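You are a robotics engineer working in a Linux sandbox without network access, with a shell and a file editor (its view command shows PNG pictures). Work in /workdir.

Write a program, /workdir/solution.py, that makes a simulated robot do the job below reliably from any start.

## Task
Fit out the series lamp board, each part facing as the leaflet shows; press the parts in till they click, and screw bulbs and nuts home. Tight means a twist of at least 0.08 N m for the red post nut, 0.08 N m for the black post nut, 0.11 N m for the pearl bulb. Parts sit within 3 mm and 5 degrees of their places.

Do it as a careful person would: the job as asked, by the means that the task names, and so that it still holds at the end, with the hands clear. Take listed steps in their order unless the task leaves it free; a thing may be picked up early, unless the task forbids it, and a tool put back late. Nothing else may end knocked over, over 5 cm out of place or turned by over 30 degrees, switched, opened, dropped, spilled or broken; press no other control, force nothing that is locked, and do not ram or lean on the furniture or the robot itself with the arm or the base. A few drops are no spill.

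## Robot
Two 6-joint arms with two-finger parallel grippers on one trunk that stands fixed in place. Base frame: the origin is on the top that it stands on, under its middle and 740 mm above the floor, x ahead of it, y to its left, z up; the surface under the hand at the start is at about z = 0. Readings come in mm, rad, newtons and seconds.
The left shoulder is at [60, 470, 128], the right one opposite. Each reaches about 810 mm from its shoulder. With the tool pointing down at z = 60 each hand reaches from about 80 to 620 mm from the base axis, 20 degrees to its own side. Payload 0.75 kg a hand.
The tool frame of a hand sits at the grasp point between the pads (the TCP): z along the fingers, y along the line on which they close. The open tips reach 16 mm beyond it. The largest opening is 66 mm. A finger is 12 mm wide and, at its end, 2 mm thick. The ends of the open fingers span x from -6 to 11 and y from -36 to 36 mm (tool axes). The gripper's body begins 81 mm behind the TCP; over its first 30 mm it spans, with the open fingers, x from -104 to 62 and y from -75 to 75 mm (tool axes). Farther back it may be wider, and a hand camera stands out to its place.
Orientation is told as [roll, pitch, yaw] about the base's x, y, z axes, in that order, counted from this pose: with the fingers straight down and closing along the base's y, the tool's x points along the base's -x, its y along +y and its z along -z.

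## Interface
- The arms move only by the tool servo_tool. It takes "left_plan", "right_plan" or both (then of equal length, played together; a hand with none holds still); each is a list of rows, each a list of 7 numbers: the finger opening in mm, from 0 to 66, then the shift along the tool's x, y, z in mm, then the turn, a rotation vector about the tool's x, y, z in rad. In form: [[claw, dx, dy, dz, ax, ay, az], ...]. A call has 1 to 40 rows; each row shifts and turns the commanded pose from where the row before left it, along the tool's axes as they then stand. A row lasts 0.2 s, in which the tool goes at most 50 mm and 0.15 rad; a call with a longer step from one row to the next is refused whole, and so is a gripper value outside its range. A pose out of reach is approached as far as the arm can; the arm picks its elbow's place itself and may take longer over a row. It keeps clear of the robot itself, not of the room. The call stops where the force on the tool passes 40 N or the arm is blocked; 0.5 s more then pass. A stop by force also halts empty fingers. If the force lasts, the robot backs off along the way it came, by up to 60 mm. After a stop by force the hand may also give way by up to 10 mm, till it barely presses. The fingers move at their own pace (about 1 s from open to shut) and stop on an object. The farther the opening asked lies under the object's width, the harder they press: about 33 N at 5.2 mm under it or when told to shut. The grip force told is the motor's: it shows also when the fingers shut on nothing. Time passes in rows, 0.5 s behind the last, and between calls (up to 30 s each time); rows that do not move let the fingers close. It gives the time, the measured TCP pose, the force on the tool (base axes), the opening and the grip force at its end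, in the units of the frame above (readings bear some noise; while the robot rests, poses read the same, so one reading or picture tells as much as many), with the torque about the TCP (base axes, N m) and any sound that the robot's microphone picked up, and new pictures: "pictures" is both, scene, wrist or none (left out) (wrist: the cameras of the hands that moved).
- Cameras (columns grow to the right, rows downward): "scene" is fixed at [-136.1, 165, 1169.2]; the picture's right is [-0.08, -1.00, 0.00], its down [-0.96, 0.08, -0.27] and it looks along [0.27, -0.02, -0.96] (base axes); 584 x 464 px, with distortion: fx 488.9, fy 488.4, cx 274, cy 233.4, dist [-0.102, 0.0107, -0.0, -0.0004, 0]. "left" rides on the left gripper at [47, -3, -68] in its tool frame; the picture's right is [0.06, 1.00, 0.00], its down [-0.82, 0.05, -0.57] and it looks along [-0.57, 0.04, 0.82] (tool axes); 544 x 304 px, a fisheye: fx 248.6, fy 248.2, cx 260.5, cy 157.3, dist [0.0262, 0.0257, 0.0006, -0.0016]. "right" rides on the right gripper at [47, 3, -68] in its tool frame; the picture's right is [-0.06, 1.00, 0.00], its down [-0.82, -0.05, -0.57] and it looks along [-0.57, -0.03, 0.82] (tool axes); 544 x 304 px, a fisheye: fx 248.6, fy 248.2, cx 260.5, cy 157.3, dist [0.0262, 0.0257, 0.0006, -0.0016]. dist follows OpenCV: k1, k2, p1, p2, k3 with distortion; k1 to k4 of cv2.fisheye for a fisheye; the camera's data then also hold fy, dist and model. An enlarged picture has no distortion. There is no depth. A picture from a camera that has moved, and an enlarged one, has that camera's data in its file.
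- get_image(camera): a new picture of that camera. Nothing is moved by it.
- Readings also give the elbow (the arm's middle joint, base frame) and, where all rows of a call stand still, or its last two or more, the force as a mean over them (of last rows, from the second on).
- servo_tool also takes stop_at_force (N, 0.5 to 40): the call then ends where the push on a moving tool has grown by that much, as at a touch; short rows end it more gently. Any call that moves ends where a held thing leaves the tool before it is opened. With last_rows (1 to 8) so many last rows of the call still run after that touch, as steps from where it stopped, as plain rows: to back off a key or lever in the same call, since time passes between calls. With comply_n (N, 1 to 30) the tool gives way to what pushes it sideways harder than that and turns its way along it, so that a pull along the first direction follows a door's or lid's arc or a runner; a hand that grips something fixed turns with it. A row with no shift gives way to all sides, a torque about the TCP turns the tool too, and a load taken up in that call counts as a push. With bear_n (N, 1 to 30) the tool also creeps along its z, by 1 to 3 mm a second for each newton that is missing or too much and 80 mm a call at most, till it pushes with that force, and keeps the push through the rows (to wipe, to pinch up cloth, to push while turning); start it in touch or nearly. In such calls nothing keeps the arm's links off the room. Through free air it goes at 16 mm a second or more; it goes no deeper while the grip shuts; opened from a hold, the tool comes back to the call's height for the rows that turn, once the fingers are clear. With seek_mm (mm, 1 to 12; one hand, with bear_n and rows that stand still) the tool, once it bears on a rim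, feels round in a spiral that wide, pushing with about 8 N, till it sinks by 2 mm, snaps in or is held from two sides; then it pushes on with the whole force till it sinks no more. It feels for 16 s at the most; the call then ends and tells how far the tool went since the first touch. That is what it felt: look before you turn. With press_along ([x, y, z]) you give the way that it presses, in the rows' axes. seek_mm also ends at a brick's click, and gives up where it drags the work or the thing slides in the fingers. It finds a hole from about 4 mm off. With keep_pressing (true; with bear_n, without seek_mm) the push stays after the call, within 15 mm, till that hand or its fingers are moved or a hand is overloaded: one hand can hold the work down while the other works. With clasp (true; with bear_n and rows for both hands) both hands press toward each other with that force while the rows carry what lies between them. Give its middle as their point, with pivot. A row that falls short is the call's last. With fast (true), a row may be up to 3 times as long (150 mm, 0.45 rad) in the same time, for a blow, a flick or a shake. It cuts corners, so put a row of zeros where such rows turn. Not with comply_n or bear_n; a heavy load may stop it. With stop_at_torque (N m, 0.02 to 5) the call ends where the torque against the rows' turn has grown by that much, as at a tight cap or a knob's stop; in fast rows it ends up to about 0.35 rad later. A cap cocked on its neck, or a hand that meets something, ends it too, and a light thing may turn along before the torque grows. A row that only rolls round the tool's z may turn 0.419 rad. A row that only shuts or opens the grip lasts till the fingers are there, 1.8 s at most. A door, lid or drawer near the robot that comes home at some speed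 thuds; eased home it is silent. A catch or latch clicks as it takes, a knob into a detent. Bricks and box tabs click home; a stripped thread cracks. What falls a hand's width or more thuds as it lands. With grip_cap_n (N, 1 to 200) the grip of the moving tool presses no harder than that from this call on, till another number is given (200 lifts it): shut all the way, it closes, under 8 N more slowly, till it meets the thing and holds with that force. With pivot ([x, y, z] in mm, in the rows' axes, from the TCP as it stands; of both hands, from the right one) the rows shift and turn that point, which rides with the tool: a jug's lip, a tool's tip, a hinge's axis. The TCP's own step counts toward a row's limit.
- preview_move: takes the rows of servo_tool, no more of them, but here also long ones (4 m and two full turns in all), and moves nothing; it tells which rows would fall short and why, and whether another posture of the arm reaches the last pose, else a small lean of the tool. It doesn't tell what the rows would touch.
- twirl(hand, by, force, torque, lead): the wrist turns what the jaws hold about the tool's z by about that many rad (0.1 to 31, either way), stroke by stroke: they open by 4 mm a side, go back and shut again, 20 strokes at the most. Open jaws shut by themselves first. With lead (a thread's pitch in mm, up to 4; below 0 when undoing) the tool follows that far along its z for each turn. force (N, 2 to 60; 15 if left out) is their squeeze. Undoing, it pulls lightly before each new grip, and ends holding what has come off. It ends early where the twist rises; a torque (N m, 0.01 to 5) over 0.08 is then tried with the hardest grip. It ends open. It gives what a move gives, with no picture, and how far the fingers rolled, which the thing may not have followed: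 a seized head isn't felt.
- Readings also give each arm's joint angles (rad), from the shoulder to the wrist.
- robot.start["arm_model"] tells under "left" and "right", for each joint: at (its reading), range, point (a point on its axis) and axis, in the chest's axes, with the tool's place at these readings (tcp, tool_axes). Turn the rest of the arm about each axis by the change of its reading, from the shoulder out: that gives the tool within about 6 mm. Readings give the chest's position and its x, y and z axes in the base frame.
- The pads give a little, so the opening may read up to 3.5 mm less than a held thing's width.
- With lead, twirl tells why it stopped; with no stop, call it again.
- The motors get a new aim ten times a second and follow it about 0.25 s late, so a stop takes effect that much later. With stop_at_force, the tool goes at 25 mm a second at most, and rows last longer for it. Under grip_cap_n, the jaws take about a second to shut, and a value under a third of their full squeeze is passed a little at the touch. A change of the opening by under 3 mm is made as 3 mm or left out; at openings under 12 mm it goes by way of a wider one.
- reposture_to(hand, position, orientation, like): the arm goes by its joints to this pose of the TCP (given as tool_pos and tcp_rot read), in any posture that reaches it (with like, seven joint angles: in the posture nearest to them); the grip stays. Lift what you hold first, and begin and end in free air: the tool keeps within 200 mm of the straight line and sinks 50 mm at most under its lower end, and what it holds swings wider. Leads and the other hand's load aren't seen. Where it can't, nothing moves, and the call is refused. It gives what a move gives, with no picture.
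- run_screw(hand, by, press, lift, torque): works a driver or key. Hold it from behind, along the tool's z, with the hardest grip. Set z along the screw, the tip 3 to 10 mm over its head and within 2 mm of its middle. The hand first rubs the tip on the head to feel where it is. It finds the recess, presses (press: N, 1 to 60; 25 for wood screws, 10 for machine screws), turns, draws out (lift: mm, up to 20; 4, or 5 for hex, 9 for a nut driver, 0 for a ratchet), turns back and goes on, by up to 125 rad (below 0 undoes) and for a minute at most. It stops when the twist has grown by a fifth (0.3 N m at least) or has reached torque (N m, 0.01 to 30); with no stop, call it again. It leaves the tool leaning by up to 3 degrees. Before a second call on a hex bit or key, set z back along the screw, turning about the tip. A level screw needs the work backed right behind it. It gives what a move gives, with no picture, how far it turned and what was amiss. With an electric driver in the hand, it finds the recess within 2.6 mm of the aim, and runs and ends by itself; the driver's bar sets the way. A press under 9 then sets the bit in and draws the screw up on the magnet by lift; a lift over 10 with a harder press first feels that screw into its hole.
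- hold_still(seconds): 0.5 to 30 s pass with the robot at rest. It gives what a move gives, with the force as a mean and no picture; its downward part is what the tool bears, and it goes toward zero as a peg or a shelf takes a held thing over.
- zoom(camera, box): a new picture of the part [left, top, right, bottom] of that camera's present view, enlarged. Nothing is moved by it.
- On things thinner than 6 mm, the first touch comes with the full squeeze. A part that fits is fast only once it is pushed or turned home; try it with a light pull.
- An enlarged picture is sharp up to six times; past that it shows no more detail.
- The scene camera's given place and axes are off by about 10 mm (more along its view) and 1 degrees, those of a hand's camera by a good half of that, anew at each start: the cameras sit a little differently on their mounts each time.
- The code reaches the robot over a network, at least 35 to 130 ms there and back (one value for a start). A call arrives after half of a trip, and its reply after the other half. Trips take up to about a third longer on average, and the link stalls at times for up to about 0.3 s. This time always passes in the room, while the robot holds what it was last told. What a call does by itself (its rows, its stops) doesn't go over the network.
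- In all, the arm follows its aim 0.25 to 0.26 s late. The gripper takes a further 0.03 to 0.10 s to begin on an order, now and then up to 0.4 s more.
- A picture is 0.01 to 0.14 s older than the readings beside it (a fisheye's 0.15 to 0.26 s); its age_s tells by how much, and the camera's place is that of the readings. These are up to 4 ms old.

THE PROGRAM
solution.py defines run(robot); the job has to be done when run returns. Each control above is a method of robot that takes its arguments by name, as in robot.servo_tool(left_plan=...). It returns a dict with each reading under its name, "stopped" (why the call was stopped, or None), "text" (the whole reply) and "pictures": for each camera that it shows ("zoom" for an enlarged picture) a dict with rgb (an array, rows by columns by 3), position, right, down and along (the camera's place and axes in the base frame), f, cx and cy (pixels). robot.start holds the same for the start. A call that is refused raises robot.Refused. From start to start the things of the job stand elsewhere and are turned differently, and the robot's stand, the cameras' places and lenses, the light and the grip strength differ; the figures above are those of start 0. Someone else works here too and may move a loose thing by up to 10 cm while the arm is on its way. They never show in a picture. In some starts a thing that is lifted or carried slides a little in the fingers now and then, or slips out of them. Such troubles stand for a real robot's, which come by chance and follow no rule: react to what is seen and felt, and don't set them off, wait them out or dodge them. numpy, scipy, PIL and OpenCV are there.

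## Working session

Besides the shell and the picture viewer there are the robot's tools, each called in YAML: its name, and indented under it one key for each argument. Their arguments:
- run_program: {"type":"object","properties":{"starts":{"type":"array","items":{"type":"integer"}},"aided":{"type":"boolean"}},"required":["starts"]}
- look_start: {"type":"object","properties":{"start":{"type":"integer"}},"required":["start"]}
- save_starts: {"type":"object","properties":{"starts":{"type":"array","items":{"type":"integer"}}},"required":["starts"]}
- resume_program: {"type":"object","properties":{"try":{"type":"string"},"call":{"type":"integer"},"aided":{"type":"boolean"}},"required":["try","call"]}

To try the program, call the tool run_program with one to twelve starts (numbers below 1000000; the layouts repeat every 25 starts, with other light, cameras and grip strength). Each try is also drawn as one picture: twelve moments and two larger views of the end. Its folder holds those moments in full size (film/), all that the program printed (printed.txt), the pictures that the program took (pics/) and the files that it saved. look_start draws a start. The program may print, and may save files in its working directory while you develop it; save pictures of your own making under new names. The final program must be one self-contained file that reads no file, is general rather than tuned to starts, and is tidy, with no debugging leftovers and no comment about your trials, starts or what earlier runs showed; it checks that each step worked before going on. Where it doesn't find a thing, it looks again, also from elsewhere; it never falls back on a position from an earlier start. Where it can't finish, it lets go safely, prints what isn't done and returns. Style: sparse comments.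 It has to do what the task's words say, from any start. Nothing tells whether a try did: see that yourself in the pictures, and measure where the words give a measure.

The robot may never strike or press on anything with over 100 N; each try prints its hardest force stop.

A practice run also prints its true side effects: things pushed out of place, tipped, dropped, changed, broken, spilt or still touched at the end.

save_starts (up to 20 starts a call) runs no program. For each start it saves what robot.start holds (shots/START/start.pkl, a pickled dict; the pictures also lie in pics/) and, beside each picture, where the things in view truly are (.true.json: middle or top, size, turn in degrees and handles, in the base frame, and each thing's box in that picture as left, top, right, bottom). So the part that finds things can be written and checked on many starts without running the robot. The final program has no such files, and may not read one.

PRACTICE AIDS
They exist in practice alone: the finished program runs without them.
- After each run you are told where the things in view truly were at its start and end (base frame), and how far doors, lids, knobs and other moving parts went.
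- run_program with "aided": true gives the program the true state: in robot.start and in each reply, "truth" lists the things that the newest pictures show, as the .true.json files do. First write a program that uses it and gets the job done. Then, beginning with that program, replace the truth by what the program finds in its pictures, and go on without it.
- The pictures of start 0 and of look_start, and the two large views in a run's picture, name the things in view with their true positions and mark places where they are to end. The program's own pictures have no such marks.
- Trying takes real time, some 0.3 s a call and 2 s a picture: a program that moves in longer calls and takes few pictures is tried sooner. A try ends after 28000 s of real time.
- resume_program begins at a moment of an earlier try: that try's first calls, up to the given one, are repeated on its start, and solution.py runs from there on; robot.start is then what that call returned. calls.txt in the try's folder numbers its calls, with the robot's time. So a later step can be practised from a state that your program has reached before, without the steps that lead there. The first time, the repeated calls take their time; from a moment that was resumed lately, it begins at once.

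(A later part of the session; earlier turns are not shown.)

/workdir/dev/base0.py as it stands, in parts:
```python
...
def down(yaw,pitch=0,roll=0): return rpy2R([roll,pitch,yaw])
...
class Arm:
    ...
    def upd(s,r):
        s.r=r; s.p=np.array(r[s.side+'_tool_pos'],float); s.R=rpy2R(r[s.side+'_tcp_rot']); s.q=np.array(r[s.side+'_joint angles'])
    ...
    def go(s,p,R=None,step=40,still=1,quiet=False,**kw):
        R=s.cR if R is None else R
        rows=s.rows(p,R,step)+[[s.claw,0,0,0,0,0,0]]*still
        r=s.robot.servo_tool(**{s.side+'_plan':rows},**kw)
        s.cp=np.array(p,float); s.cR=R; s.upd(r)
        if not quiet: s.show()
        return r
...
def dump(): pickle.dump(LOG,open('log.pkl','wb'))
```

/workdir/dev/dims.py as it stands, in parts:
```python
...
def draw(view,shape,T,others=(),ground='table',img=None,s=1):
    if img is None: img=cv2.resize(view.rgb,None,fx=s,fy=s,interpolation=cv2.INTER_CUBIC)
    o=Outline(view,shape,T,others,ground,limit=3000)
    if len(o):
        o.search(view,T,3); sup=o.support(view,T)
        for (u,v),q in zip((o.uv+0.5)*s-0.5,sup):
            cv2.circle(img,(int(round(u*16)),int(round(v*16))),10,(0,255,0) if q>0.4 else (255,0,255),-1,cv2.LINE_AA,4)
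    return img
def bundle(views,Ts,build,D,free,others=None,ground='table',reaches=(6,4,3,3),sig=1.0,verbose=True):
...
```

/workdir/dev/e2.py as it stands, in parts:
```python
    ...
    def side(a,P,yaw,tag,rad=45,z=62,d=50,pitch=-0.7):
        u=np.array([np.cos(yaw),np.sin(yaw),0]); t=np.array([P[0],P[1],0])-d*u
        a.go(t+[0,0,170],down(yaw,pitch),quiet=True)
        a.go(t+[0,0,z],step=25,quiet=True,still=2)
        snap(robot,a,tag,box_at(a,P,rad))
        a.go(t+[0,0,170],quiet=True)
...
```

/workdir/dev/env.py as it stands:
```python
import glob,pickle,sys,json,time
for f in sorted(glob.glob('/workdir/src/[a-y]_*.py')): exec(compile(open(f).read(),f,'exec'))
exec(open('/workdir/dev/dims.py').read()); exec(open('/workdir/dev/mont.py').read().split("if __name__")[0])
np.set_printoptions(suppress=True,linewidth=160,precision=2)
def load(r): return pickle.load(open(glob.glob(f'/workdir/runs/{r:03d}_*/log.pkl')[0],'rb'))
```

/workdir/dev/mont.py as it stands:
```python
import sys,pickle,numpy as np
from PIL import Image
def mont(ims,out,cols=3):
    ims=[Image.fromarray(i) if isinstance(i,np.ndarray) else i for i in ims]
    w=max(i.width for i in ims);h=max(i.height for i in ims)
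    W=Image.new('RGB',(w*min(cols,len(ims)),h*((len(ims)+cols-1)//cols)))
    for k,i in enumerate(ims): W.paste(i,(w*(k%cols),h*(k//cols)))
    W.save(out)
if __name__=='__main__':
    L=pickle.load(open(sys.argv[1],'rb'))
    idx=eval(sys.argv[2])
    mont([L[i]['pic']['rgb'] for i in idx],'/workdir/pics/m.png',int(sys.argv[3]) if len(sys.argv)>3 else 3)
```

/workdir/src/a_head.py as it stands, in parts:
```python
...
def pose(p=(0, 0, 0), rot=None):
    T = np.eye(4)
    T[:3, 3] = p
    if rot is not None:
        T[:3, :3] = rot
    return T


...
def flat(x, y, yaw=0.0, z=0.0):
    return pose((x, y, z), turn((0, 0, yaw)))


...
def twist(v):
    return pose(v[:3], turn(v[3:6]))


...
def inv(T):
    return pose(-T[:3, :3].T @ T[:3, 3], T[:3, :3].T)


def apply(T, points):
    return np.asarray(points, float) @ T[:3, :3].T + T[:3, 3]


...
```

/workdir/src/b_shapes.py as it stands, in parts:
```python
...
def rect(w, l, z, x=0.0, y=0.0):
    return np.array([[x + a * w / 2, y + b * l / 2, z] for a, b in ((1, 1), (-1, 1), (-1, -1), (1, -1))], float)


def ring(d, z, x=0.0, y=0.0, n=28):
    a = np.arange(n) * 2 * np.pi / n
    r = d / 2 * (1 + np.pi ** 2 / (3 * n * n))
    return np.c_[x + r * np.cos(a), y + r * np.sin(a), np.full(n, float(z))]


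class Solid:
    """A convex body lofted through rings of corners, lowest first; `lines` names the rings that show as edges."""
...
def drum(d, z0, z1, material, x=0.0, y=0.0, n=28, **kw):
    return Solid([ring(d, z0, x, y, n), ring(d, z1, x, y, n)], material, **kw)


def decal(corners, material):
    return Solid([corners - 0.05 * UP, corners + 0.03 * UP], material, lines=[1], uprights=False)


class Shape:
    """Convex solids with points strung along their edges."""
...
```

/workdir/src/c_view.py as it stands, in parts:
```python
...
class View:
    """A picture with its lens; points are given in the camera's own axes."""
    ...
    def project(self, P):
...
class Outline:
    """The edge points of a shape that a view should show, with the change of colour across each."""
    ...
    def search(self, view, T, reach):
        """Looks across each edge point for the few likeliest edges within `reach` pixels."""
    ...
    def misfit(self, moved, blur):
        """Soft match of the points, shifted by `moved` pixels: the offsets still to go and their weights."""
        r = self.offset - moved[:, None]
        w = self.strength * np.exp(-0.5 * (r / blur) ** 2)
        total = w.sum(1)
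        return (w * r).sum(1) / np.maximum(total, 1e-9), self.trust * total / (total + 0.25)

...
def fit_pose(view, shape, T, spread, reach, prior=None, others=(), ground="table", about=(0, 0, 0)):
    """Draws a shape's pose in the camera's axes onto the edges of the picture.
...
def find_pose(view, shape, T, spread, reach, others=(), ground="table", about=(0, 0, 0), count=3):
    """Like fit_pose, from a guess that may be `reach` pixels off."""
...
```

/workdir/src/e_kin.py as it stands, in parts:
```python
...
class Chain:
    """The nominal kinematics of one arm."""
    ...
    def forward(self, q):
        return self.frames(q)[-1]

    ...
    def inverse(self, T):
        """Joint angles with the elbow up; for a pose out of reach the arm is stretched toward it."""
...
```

View /workdir/pics/m.png

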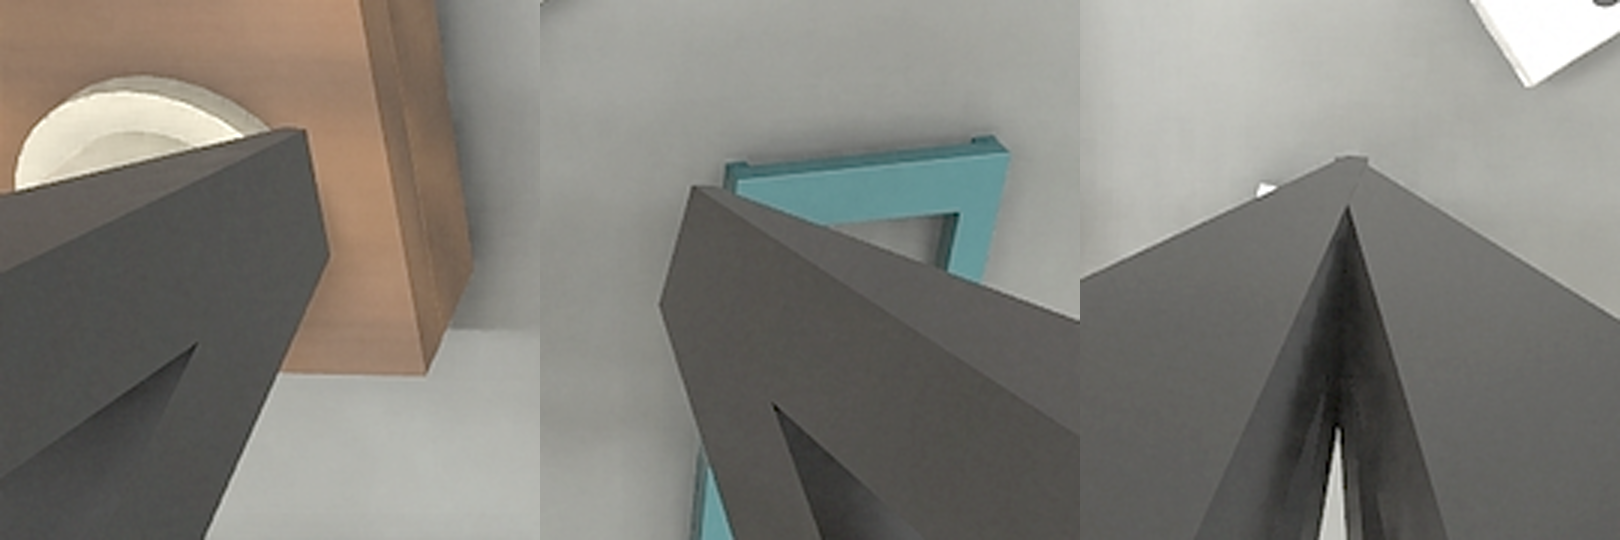

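```bash
cd /workdir && cat >> dev/dims.py <<'E'
def fingers_p(D,op):
    g=type('o',(),D); S=[]
    for s in (1,-1):
        def sec(x0,x1,y0,y1,z):
            return rect(x1-x0,y1-y0,z,(x0+x1)/2,s*(op/2+(y0+y1)/2))
        S.append(Solid([sec(g.bx0,g.bx1,g.by0,g.by1,-30),sec(g.tx0,g.tx1,g.ty0,g.ty1,g.tz)],'finger',lines=[1]))
    return Shape(S,0.7)
E
cat > dev/t7.py <<'E'
exec(open('/workdir/dev/env.py').read())
L=load(6); G=[l for l in L if l['tag']=='fingers']
obs=pickle.load(open('/workdir/dev/obs6.pkl','rb'))
ims=[]
for Gs,M in ((G[:3],obs[0]['mount']@twist([4.0,-.5,2.0,-.0014,-.0017,0])),(G[4:7],obs[-1]['mount']@twist([-1.4,-1.4,6,.001,0.0003,0.001]))):
    F=dict(bx0=-9.5,bx1=17,by0=0.5,by1=12,tx0=-1.5,tx1=8.2,ty0=-0.5,ty1=1.2,tz=16); K=list(F)[:-1]
    V=[View(l['pic']) for l in Gs]; x=np.zeros(len(K)+4)
    def un(x): return dict(F,**{k:F[k]+x[i] for i,k in enumerate(K)}), inv(twist([0,x[-4],x[-3],x[-2],0,x[-1]])@M)
    for reach in (25,15,10,6,4,3,3):
        Fx,T=un(x); O=[]
        for l,v in zip(Gs,V):
            sh=fingers_p(Fx,l['op']); o=Outline(v,sh,T); o.search(v,T,reach); ei=sh.edge[o.index]; fr=sh.part[o.index]; J=[]
            for j in range(len(x)):
                h=0.01 if j<len(x)-2 else 1e-4
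                F2,T2=un(x+h*np.eye(len(x))[j]); e=fingers_p(F2,l['op']).edges[ei]
                J.append(((v.project(apply(T2,e[:,:3]*(1-fr)+e[:,3:6]*fr))-o.uv)*o.normal).sum(1)/h)
            O.append((o,np.array(J).T))
        d=np.zeros(len(x)); P=np.diag([1/9.]*(len(x)-2)+[1e4,1e4])
        for blur in np.geomspace(reach/2,max(.8,reach/6),8):
            H=P.copy(); b=-P@(x+d)
            for o,J in O:
                r,w=o.misfit(J@d,blur); w=w*(o.contrast>45); H+=(J.T*w)@J; b+=J.T@(w*r)
            d+=np.linalg.solve(H,b)
        x+=d
    Fx,T=un(x); print({k:round(float(v),2) for k,v in Fx.items()},x[-4:]*[1,1,57.3,57.3],inv(T)[:3,3],np.sqrt(np.diag(np.linalg.inv(H))))
    ims+=[draw(v,fingers_p(Fx,l['op']),T)[100:400] for l,v in zip(Gs,V)]
mont(ims,'/workdir/pics/m.png')
E
python3 dev/t7.py
```

```text
{'bx0': -18.28, 'bx1': 17.68, 'by0': 4.56, 'by1': 21.61, 'tx0': -1.64, 'tx1': 8.4, 'ty0': -0.12, 'ty1': 1.43, 'tz': 16.0} [-0.21  0.83 -0.09 -0.36] [ 46.55   0.04 -66.65] [0.18 0.23 0.07 0.56 0.11 0.09 0.04 0.18 0.02 0.16 0.   0.  ]
{'bx0': -18.94, 'bx1': 16.7, 'by0': 4.59, 'by1': 22.13, 'tx0': -2.35, 'tx1': 7.58, 'ty0': -0.07, 'ty1': 1.45, 'tz': 16.0} [-1.27 -0.88  0.08  0.02] [ 44.67   0.91 -64.1 ] [0.18 0.24 0.07 0.59 0.1  0.09 0.04 0.17 0.02 0.15 0.   0.  ]
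```

```bash
cd /workdir && cat >> dev/dims.py <<'E'
def ns(D): return type('o',(),D)
MOD=dict(pw=19,pl=34,z1=10,fw=26,fl=46,z2=12,bw=22,bl=40,z3=21,tw=20,tl=38,z4=24)
def module(g,dw=0):
    return [box(g.pw+dw,g.pl,0,g.z1,'black'),box(g.fw+dw,g.fl,g.z1,g.z2,'white'),
            Solid([rect(g.bw+dw,g.bl,g.z2),rect(g.bw+dw,g.bl,g.z3),rect(g.tw+dw,g.tl,g.z4)],'white')]
def slope(P,za,zb,l): 
    P=P.copy(); P[:,2]+=(za+zb)/2+P[:,1]*(zb-za)/l; return P
def m_switch(D):
    g=ns(D)
    return Shape(module(g)+[Solid([rect(g.rw,g.rl,g.z4-1),slope(rect(g.rw,g.rl,0),g.za,g.zb,g.rl)],'white',lines=[1]),
       Solid([slope(rect(g.mw,g.ml,-.1,0,g.my),g.za,g.zb,g.rl),slope(rect(g.mw,g.ml,g.mh,0,g.my),g.za,g.zb,g.rl)],'red')],0.6)
def m_pilot(D):
    g=ns(D); return Shape(module(g)+[box(g.rw,g.rl,g.z4,g.zt,'red')],0.6)
def m_three(D):
    g=ns(D); return Shape(module(g,22)+[decal(ring(g.d1,g.z4,0,g.y1,16),'bore')]+[decal(ring(g.d2,g.z4,s*g.x2,g.y2,16),'bore') for s in(1,-1)],0.6)
def m_fuse(D):
    g=ns(D); return Shape([box(g.pw,g.pl,0,g.z1,'brass'),box(g.fw,g.fl,g.z1,g.z2,'white'),box(g.bw,g.bl,g.z2,g.z3,'white')],0.6)
def m_volt(D):
    g=ns(D); return Shape([drum(g.pd,0,g.z1,'black'),Solid([ring(g.d,g.z1),ring(g.d,g.z2),ring(g.td,g.z3)],'black'),decal(ring(g.dd,g.z3,n=40),'cream'),box(g.bw,g.bl,g.z3,g.z4,'black',0,g.by)],0.6)
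def m_amm(D):
    g=ns(D); return Shape([box(g.pd,g.pd,0,g.z1,'black'),box(g.d,g.d,g.z1,g.z3,'black'),decal(rect(g.dd,g.dd,g.z3),'cream'),box(g.bw,g.bl,g.z3,g.z4,'black',0,g.by)],0.6)
def m_knob(D):
    g=ns(D); return Shape([Solid([ring(g.d,0),ring(g.d,g.z1),ring(g.td,g.z2)],'black'),decal(rect(g.mw,g.ml,g.z2,0,g.my),'white')],0.5)
def m_nut(D,c='black'):
    g=ns(D); return Shape([drum(g.d,0,g.z,c),decal(ring(g.hd,g.z,n=16),'bore')],0.4)
def m_cover(D):
    g=ns(D); xs=[-92]+[v for i in range(4) for v in (g.x0+28*i-g.ww/2,g.x0+28*i+g.ww/2)]+[g.x0+123-g.ww/2-11,g.x0+123+g.ww/2+11,92]
    S=[box(184,(g.l-g.wl)/2,g.z1,g.z2,'teal',0,s*(g.l+g.wl)/4) for s in(1,-1)]
    S+=[box(b-a,g.wl,g.z1,g.z2,'teal',(a+b)/2) for a,b in zip(xs[::2],xs[1::2])]
    S+=[box(184,g.rw,0,g.z1,'teal',0,s*(g.l-g.rw)/2) for s in(1,-1)]
    return Shape(S,1.5)
def m_bulb(D):
    g=ns(D); a=np.radians(np.linspace(-42,86,11))
    return Shape([Solid([ring(g.d0,0),ring(g.bd,g.z0),ring(g.bd,g.z1)],'steel',lines=[0,1]),Solid([ring(g.nd,g.z1),ring(g.nd2,g.z2)],'white',lines=[0]),
        Solid([ring(2*g.r*np.cos(t),g.zc+g.r*np.sin(t)) for t in a],'white',lines=range(1,11))],0.8)
PD=dict(switch=(m_switch,dict(MOD,rw=16,rl=32,za=24.5,zb=27.5,mw=8,ml=4,my=11,mh=.4)),pilot=(m_pilot,dict(MOD,rw=16,rl=32,zt=26)),
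 three=(m_three,dict(MOD,d1=7,y1=10,d2=5,x2=9.5,y2=-8)),fuse=(m_fuse,dict(pw=34,pl=12,z1=10,fw=46,fl=18,z2=15,bw=36,bl=12,z3=29)),
 volt=(m_volt,dict(pd=42,z1=10,d=50,z2=24,td=47,z3=25,dd=43,bw=26,bl=8,by=-11,z4=26)),amm=(m_amm,dict(pd=38,z1=10,d=48,z3=25,dd=42,bw=26,bl=8,by=-11,z4=26)),
 knob=(m_knob,dict(d=26,z1=14,td=23,z2=18,mw=2,ml=9,my=7)),nut=(m_nut,dict(d=16.5,z=17,hd=6)),cover=(m_cover,dict(x0=-67,ww=23,l=58,wl=41,z1=2,z2=9,rw=4)),
 bulb=(m_bulb,dict(d0=22,z0=2,bd=26,z1=22,nd=26,nd2=33,z2=38,r=22.5,zc=52.5)))
E
cat > dev/t8.py <<'E'
exec(open('/workdir/dev/env.py').read())
L4=load(4);L5=load(5); r=np.radians
J=dict(switch=([L4[2],L5[6]],flat(308,330,r(-95)),['fw','fl','pw']),pilot=([L4[6],L5[7]],flat(303,230,r(47)),['fw','fl','pl']),three=([L4[4],L5[8]],flat(307,432,r(-89)),['fw','fl','pw']),
 fuse=([(L4[8],flat(202,397,r(58))),L5[9]],flat(99,347,r(135)),['fw']),cover=([L4[10],L5[10],L5[11]],flat(457,435,r(-104)),[]),volt=([L5[14],L5[20]],flat(475,-248,r(-60)),['pd']),
 amm=([L5[15],L5[23]],flat(202,-280,r(-36)),['d']),knob=([L5[16],L5[23]],flat(206,-181,r(6)),['d']),nut=([L5[18],L5[22]],flat(271,-342,0),['z']),bulb=([L5[19],L5[21]],flat(513,-328,0),['r']))
ims=[]
for k in sys.argv[1:]:
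    ls,P,fixed=J[k]; b,d=PD[k]; sh=b(d); V=[];Ts=[]
    for l in ls:
        l,Pl=l if isinstance(l,tuple) else (l,P)
        v=View(l['pic']); f=find_pose(v,sh,inv(v.told)@Pl,np.array([15,15,10,.05,.05,.05]),170,about=(0,0,15),count=6)
        f=fit_pose(v,sh,f.T,np.array([15,15,10,.05,.05,.05]),20,about=(0,0,15))
        V.append(v);Ts.append(f.T)
    print(k,end=': '); d2,Ts=bundle(V,Ts,b,d,[n for n in d if n not in fixed],reaches=(24,16,12,8,6,4,3),sig=1.0)
    ims+=[draw(v,b(d2),T) for v,T in zip(V,Ts)][-2:]
mont(ims,'/workdir/pics/m.png',4)
E
python3 dev/t8.py switch pilot three fuse
```

```text
switch: pl=33.65? z1=13.73 z2=15.31 bw=22.54 bl=38.96 z3=25.45 tw=19.59 tl=37.89 z4=26.42 rw=15.83 rl=31.16 za=26.98 zb=30.58 mw=8.09 ml=3.62 my=11.65 mh=0.16
rms [0.43 0.47]
pilot: pw=18.47 z1=10.49 z2=12.12 bw=21.90 bl=39.82 z3=21.54 tw=19.54 tl=37.78 z4=23.79 rw=16.80 rl=32.83 zt=24.81
rms [0.33 0.48]
three: pl=33.66? z1=13.37 z2=15.05 bw=21.98 bl=39.79 z3=24.35 tw=19.37 tl=37.62 z4=26.43 d1=7.14 y1=10.52 d2=5.38 x2=9.49 y2=-8.96
rms [0.41 0.43]
fuse: pw=34.00? pl=12.00? z1=7.60? fl=17.62 z2=16.08? bw=35.40 bl=13.59 z3=30.32?
rms [0.48 0.61]
```

View /workdir/pics/m.png

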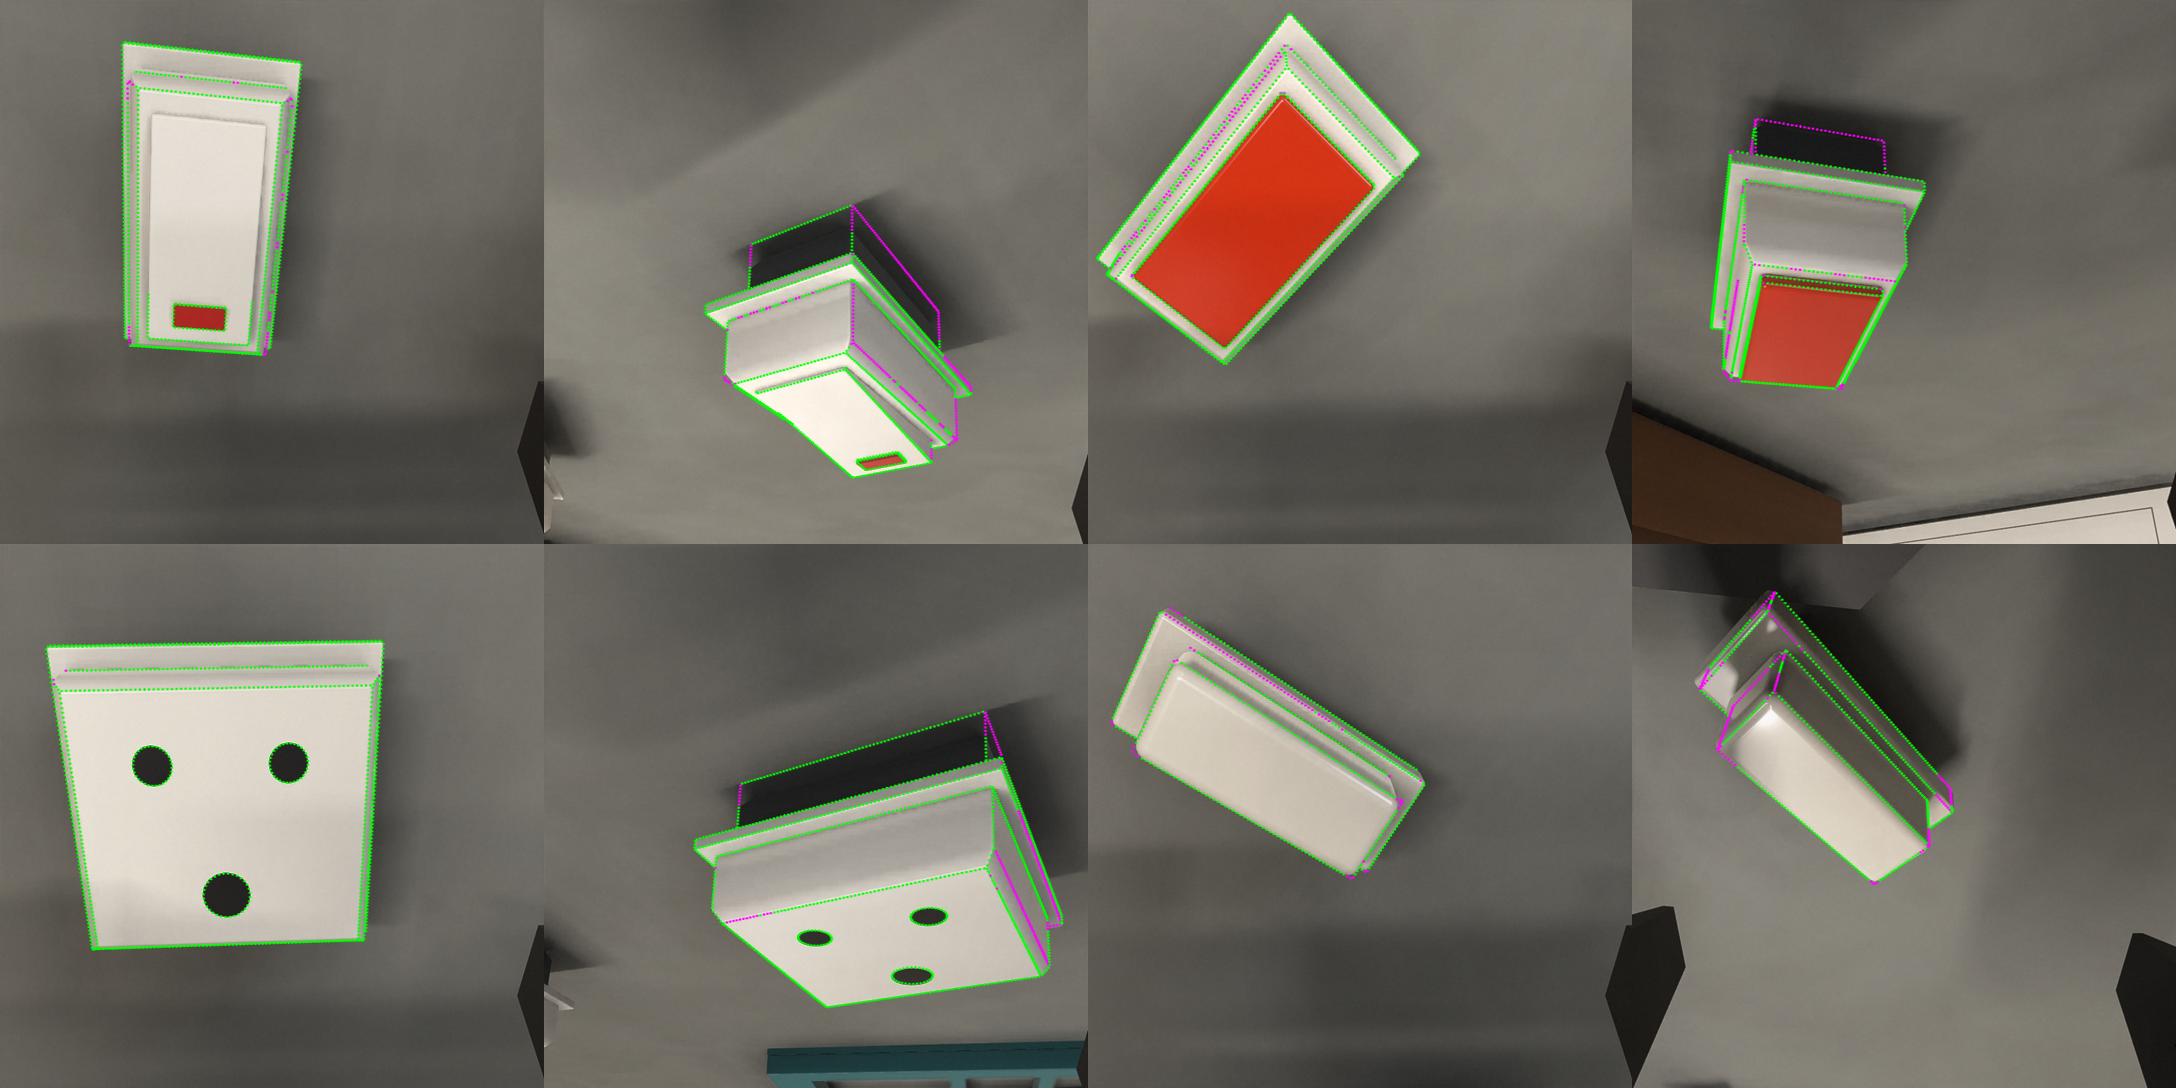

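```bash
cd /workdir && python3 dev/t8.py volt amm knob nut cover bulb && python3 -c "
from PIL import Image
i=Image.open('pics/m.png'); i.resize((i.width*3//4,i.height*3//4),Image.LANCZOS).save('pics/m.png')"
```

```text
volt: z1=11.56? d=52.40? z2=23.88? td=50.25? z3=25.30? dd=45.58? bw=27.07 bl=8.09 by=-12.22 z4=25.99?
rms [0.31 0.56]
amm: pd=38.00? z1=10.12? z3=25.05? dd=43.44 bw=25.76 bl=7.65 by=-11.77 z4=25.83?
rms [0.38 0.79]
knob: z1=11.68? td=23.27 z2=18.52 mw=2.31 ml=9.51 my=6.79
rms [0.48 0.32]
nut: d=17.63 hd=6.64
rms [0.46 0.53]
cover: x0=-67.61 ww=21.75 l=58.14 wl=40.96 z1=0.06 z2=8.33 rw=8.31
rms [0.5  0.39 0.57]
bulb: d0=23.79? z0=3.49? bd=26.48? z1=19.66? nd=26.69? nd2=30.63? z2=38.45? zc=52.78?
rms [0.36 0.43]
```

View /workdir/pics/m.png

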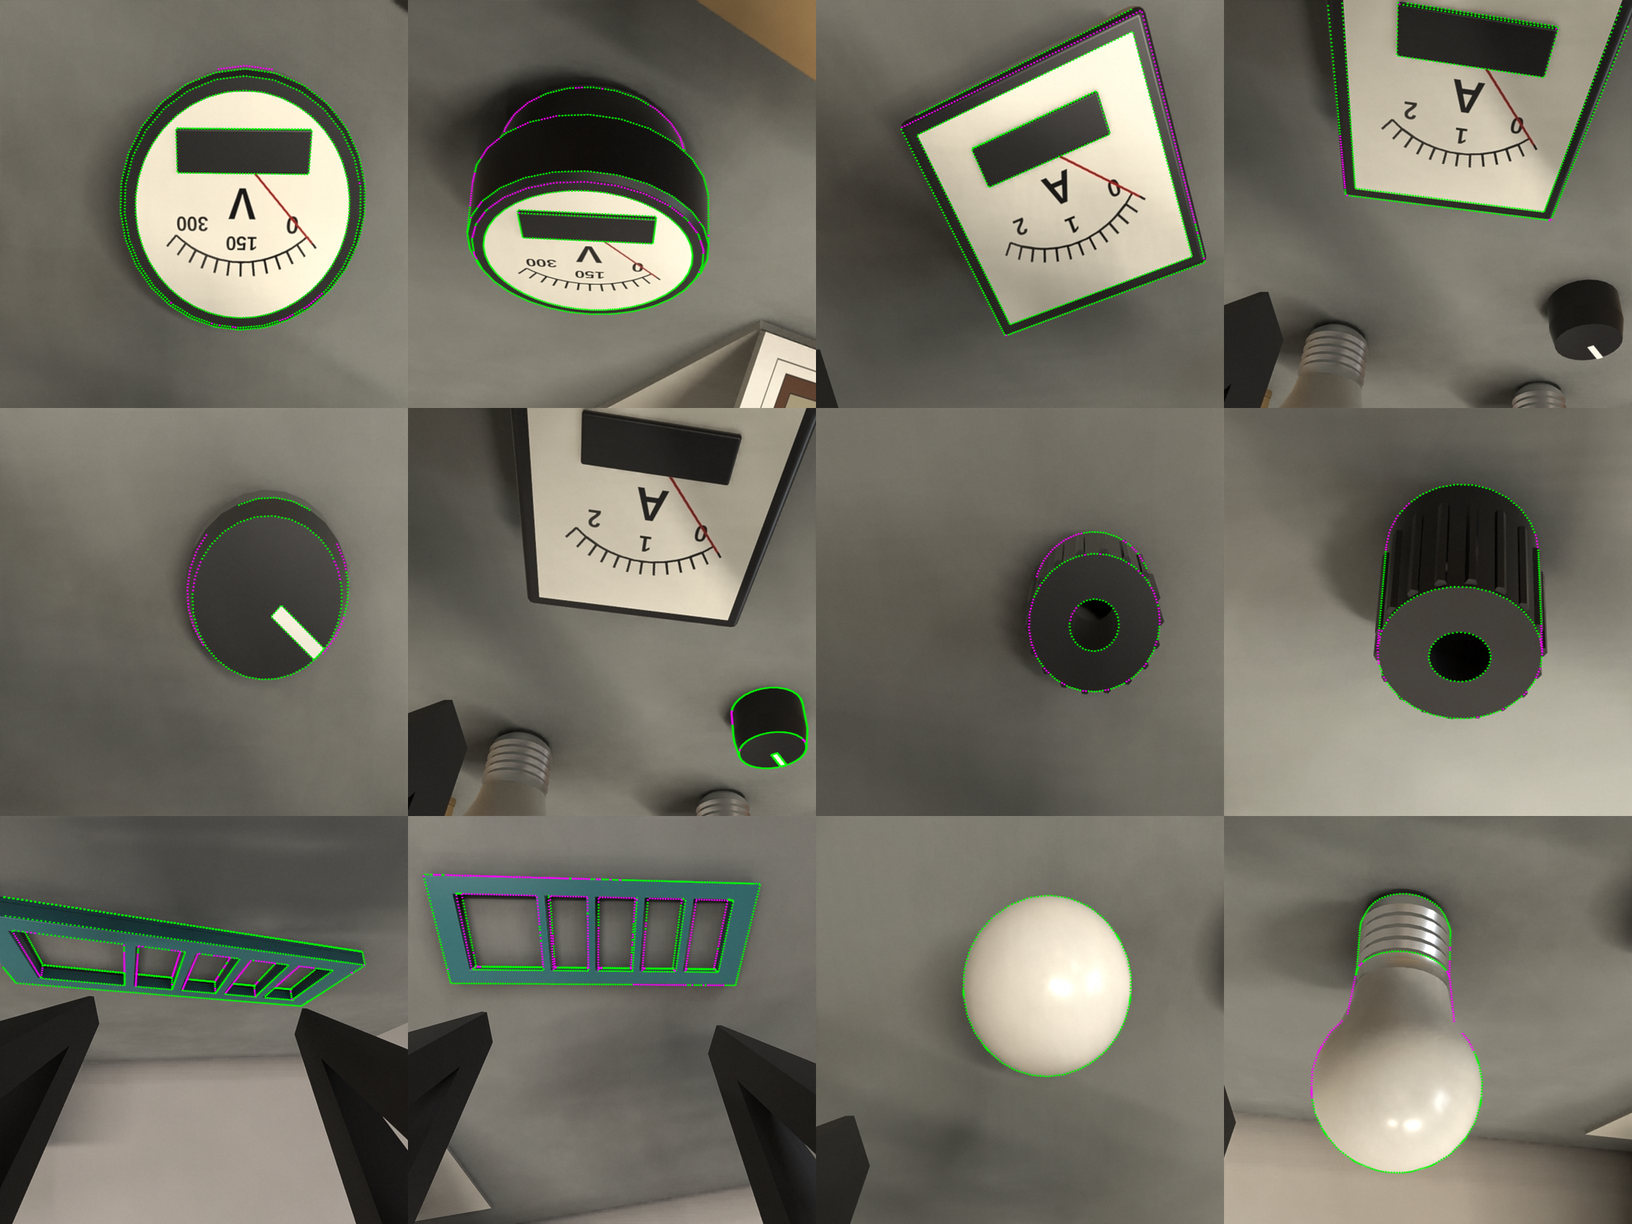

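```bash
cd /workdir
cat > dev/e4.py <<'E'
def run(robot):
    rng=np.random.default_rng(1); A=[Arm(robot,'left'),Arm(robot,'right')]; out=[]
    for a in A:
        ch=Chain(a.side)
        for P in ([300,-150*ch.sign,120],[330,-10*ch.sign,140],[250,-400*ch.sign,130]):
            a.go(np.array(P)+[0,0,60],down(0),quiet=True)
            a.go(P,down(0),quiet=True)
            q0=ch.inverse(pose(a.cp,a.cR)); q=q0.copy()
            for k in range(24):
                q=q0+(q-q0)*0.85+rng.normal(size=6)*rng.choice([0.003,0.01,0.02])
                T=ch.forward(q); r=a.go(T[:3,3],T[:3,:3],quiet=True,still=1)
                qm=ch.inverse(pose(a.p,a.R)); q2=None
                if k%6==0:
                    r2=robot.hold_still(seconds=1.0); a.upd(r2); q2=ch.inverse(pose(a.p,a.R))
                out.append(dict(side=a.side,P=P,qc=q.copy(),q=qm,q2=q2,F=r[a.side+'_force'],t=r['clock']))
        a.go([250,-450*ch.sign,200],quiet=True)
    pickle.dump(out,open('log.pkl','wb'))
E
cat src/a_head.py src/e_kin.py dev/base0.py dev/e4.py > solution.py
```

```text
(no output)
```

run_program:
  starts: [3]

```text
start 3: the program ran to its end; ended at 209 s after 182 calls; force stops 0; side effects: none; picture: runs/007_start3/film.png
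truly, at the start (base frame, mm): series lamp board middle [271.0, 71.0, 38.0], turned -90.0 degrees; switch module middle [333.0, 572.0, 14.0], turned 132.0 degrees; switch module middle [363.0, 322.0, 14.0], turned -17.0 degrees; switch module middle [118.0, 73.0, 14.0], turned -119.0 degrees; pilot lamp module middle [249.0, 500.0, 13.0], turned 6.0 degrees; three-pin module middle [288.0, 365.0, 12.0], turned -55.0 degrees; cover plate middle [431.0, 474.0, 5.0], turned 8.0 degrees; round voltmeter middle [81.0, -292.0, 13.0], turned 9.0 degrees; square ammeter middle [183.0, -248.0, 13.0], turned -120.0 degrees; fuse carrier middle [17.0, 245.0, 15.0], turned 122.0 degrees; fuse carrier middle [143.0, 339.0, 15.0], turned 130.0 degrees; pointer knob middle [269.0, -243.0, 9.0], turned 79.0 degrees; red post nut middle [416.0, -1.0, 9.0], turned 154.0 degrees; black post nut middle [107.0, -29.0, 9.0], turned -150.0 degrees; pearl bulb middle [429.0, 73.0, 38.0], turned -121.0 degrees; pearl bulb middle [202.0, -152.0, 38.0], turned -105.0 degrees
truly, at the end (base frame, mm): series lamp board middle [271.0, 71.0, 38.0], turned -90.0 degrees; switch module middle [333.0, 572.0, 14.0], turned 132.0 degrees; switch module middle [363.0, 322.0, 14.0], turned -17.0 degrees; switch module middle [118.0, 73.0, 14.0], turned -119.0 degrees; pilot lamp module middle [249.0, 500.0, 13.0], turned 6.0 degrees; three-pin module middle [288.0, 365.0, 12.0], turned -55.0 degrees; cover plate middle [431.0, 474.0, 5.0], turned 8.0 degrees; round voltmeter middle [81.0, -292.0, 13.0], turned 9.0 degrees; square ammeter middle [183.0, -248.0, 13.0], turned -120.0 degrees; fuse carrier middle [17.0, 245.0, 15.0], turned 122.0 degrees; fuse carrier middle [143.0, 339.0, 15.0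], turned 130.0 degrees; pointer knob middle [269.0, -243.0, 9.0], turned 79.0 degrees; red post nut middle [416.0, -1.0, 9.0], turned 154.0 degrees; black post nut middle [107.0, -29.0, 9.0], turned -150.0 degrees; pearl bulb middle [429.0, 73.0, 38.0], turned -121.0 degrees; pearl bulb middle [202.0, -152.0, 38.0], turned -105.0 degrees
```

```bash
cd /workdir && cat > dev/t9.py <<'E'
exec(open('/workdir/dev/env.py').read())
O=load(7)
img=np.full((6*150,6*260,3),255,np.uint8)
for g in range(6):
    S=O[24*g:24*g+24]; q=np.array([s['q'] for s in S]); qc=np.array([s['qc'] for s in S])
    prev=np.array([s['q'] if s['q2'] is None else s['q2'] for s in S])[:-1]
    e=(qc-q)[1:]*1000; d=(q[1:]-prev)*1000
    print(S[0]['side'],S[0]['P'],'creep',np.abs([s['q2']-s['q'] for s in S if s['q2'] is not None]).mean(0)*1000)
    up=[e[d[:,j]>1.5,j] for j in range(6)]; dn=[e[d[:,j]<-1.5,j] for j in range(6)]
    print('  band',np.array([(u.mean()-v.mean())/2 for u,v in zip(up,dn)]),'bias',np.array([(u.mean()+v.mean())/2 for u,v in zip(up,dn)]),'sd',np.array([(u.std()+v.std())/2 for u,v in zip(up,dn)]))
    for j in range(6):
        x0,y0=260*j+130,150*g+75
        cv2.line(img,(x0-120,y0),(x0+120,y0),(200,200,200));cv2.line(img,(x0,y0-70),(x0,y0+70),(200,200,200))
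        for a,b in zip(d[:,j],e[:,j]): cv2.circle(img,(int(x0+np.clip(a*5,-120,120)),int(y0-np.clip(b*4,-72,72))),2,(0,0,200),-1)
cv2.imwrite('/workdir/pics/m.png',img)
E
python3 dev/t9.py
```

```text
left [300, 150.0, 120] creep [0.51 0.58 0.97 0.5  0.29 0.54]
  band [2.93  nan 5.44 1.45 0.95 2.21] bias [-1.72   nan  0.25  5.14 -1.1  -3.69] sd [1.16  nan 2.26 2.07 4.34 2.91]
left [330, 10.0, 140] creep [0.34 0.48 2.43 0.25 1.53 0.33]
  band [ 3.51 -0.7   2.73  0.36  2.5   3.54] bias [ -2.14 -24.56   1.51   6.38  -0.93  -2.61] sd [1.04 6.78 4.77 1.84 3.87 2.3 ]
left [250, 400.0, 130] creep [0.36 0.43 1.   0.25 0.54 0.29]
  band [ 1.72  8.65  7.21  1.31  2.92 -0.86] bias [ 3.36  2.33 -4.51 -4.72  5.44  5.8 ] sd [3.06 3.21 0.73 2.85 1.84 3.22]
right [300, -150.0, 120] creep [0.76 0.56 0.34 0.89 1.16 0.84]
  band [ 1.44 15.84  4.88  2.96  1.49  2.67] bias [ -2.93 -12.16  -2.3   14.45  -0.03  -7.31] sd [1.77 2.54 2.35 2.09 2.58 3.64]
right [330, -10.0, 140] creep [0.25 0.73 4.44 0.21 1.52 0.32]
  band [ 2.02 10.17  1.9   2.48  2.42  3.41] bias [ -3.8  -26.94   2.72  15.19  -3.83  -1.27] sd [ 0.95 11.99  7.26  1.86  4.95  2.12]
right [250, -400.0, 130] creep [0.54 0.8  0.77 0.65 0.62 1.94]
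  band [-0.62  7.85  6.78  3.23  4.34  2.44] bias [-2.37 -0.48  0.56  6.39  1.49 -4.81] sd [2.89 4.37 1.8  2.22 2.66 5.18]/workdir/dev/t9.py:10: RuntimeWarning: Mean of empty slice.
  print('  band',np.array([(u.mean()-v.mean())/2 for u,v in zip(up,dn)]),'bias',np.array([(u.mean()+v.mean())/2 for u,v in zip(up,dn)]),'sd',np.array([(u.std()+v.std())/2 for u,v in zip(up,dn)]))
numpy/_core/_methods.py:144: RuntimeWarning: invalid value encountered in scalar divide
  ret = ret.dtype.type(ret / rcount)
numpy/_core/_methods.py:222: RuntimeWarning: Degrees of freedom <= 0 for slice
  ret = _var(a, axis=axis, dtype=dtype, out=out, ddof=ddof,
numpy/_core/_methods.py:180: RuntimeWarning: invalid value encountered in divide
  arrmean = um.true_divide(arrmean, div, out=arrmean,
numpy/_core/_methods.py:214: RuntimeWarning: invalid value encountered in scalar divide
  ret = ret.dtype.type(ret / rcount)
```

```bash
cd /workdir && cat > dev/t10.py <<'E'
exec(open('/workdir/dev/env.py').read())
O=load(7)
img=np.full((4*190,6*260,3),255,np.uint8)
for r,g in enumerate((0,1,3,5)):
    S=O[24*g:24*g+24]; q=np.array([s['q'] for s in S]); qc=np.array([s['qc'] for s in S])
    for j in range(6):
        x0,y0=260*j+10,190*r+95; m=qc[:,j].mean()
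        cv2.line(img,(x0,y0),(x0+240,y0),(200,200,200))
        for A,c in ((qc,(200,0,0)),(q,(0,0,200))):
            cv2.polylines(img,[np.c_[x0+np.arange(24)*10,y0-(A[:,j]-m)*1800].astype(np.int32)],False,c,1,cv2.LINE_AA)
cv2.imwrite('/workdir/pics/m.png',img)
E
python3 dev/t10.py
```

```text
(no output)
```

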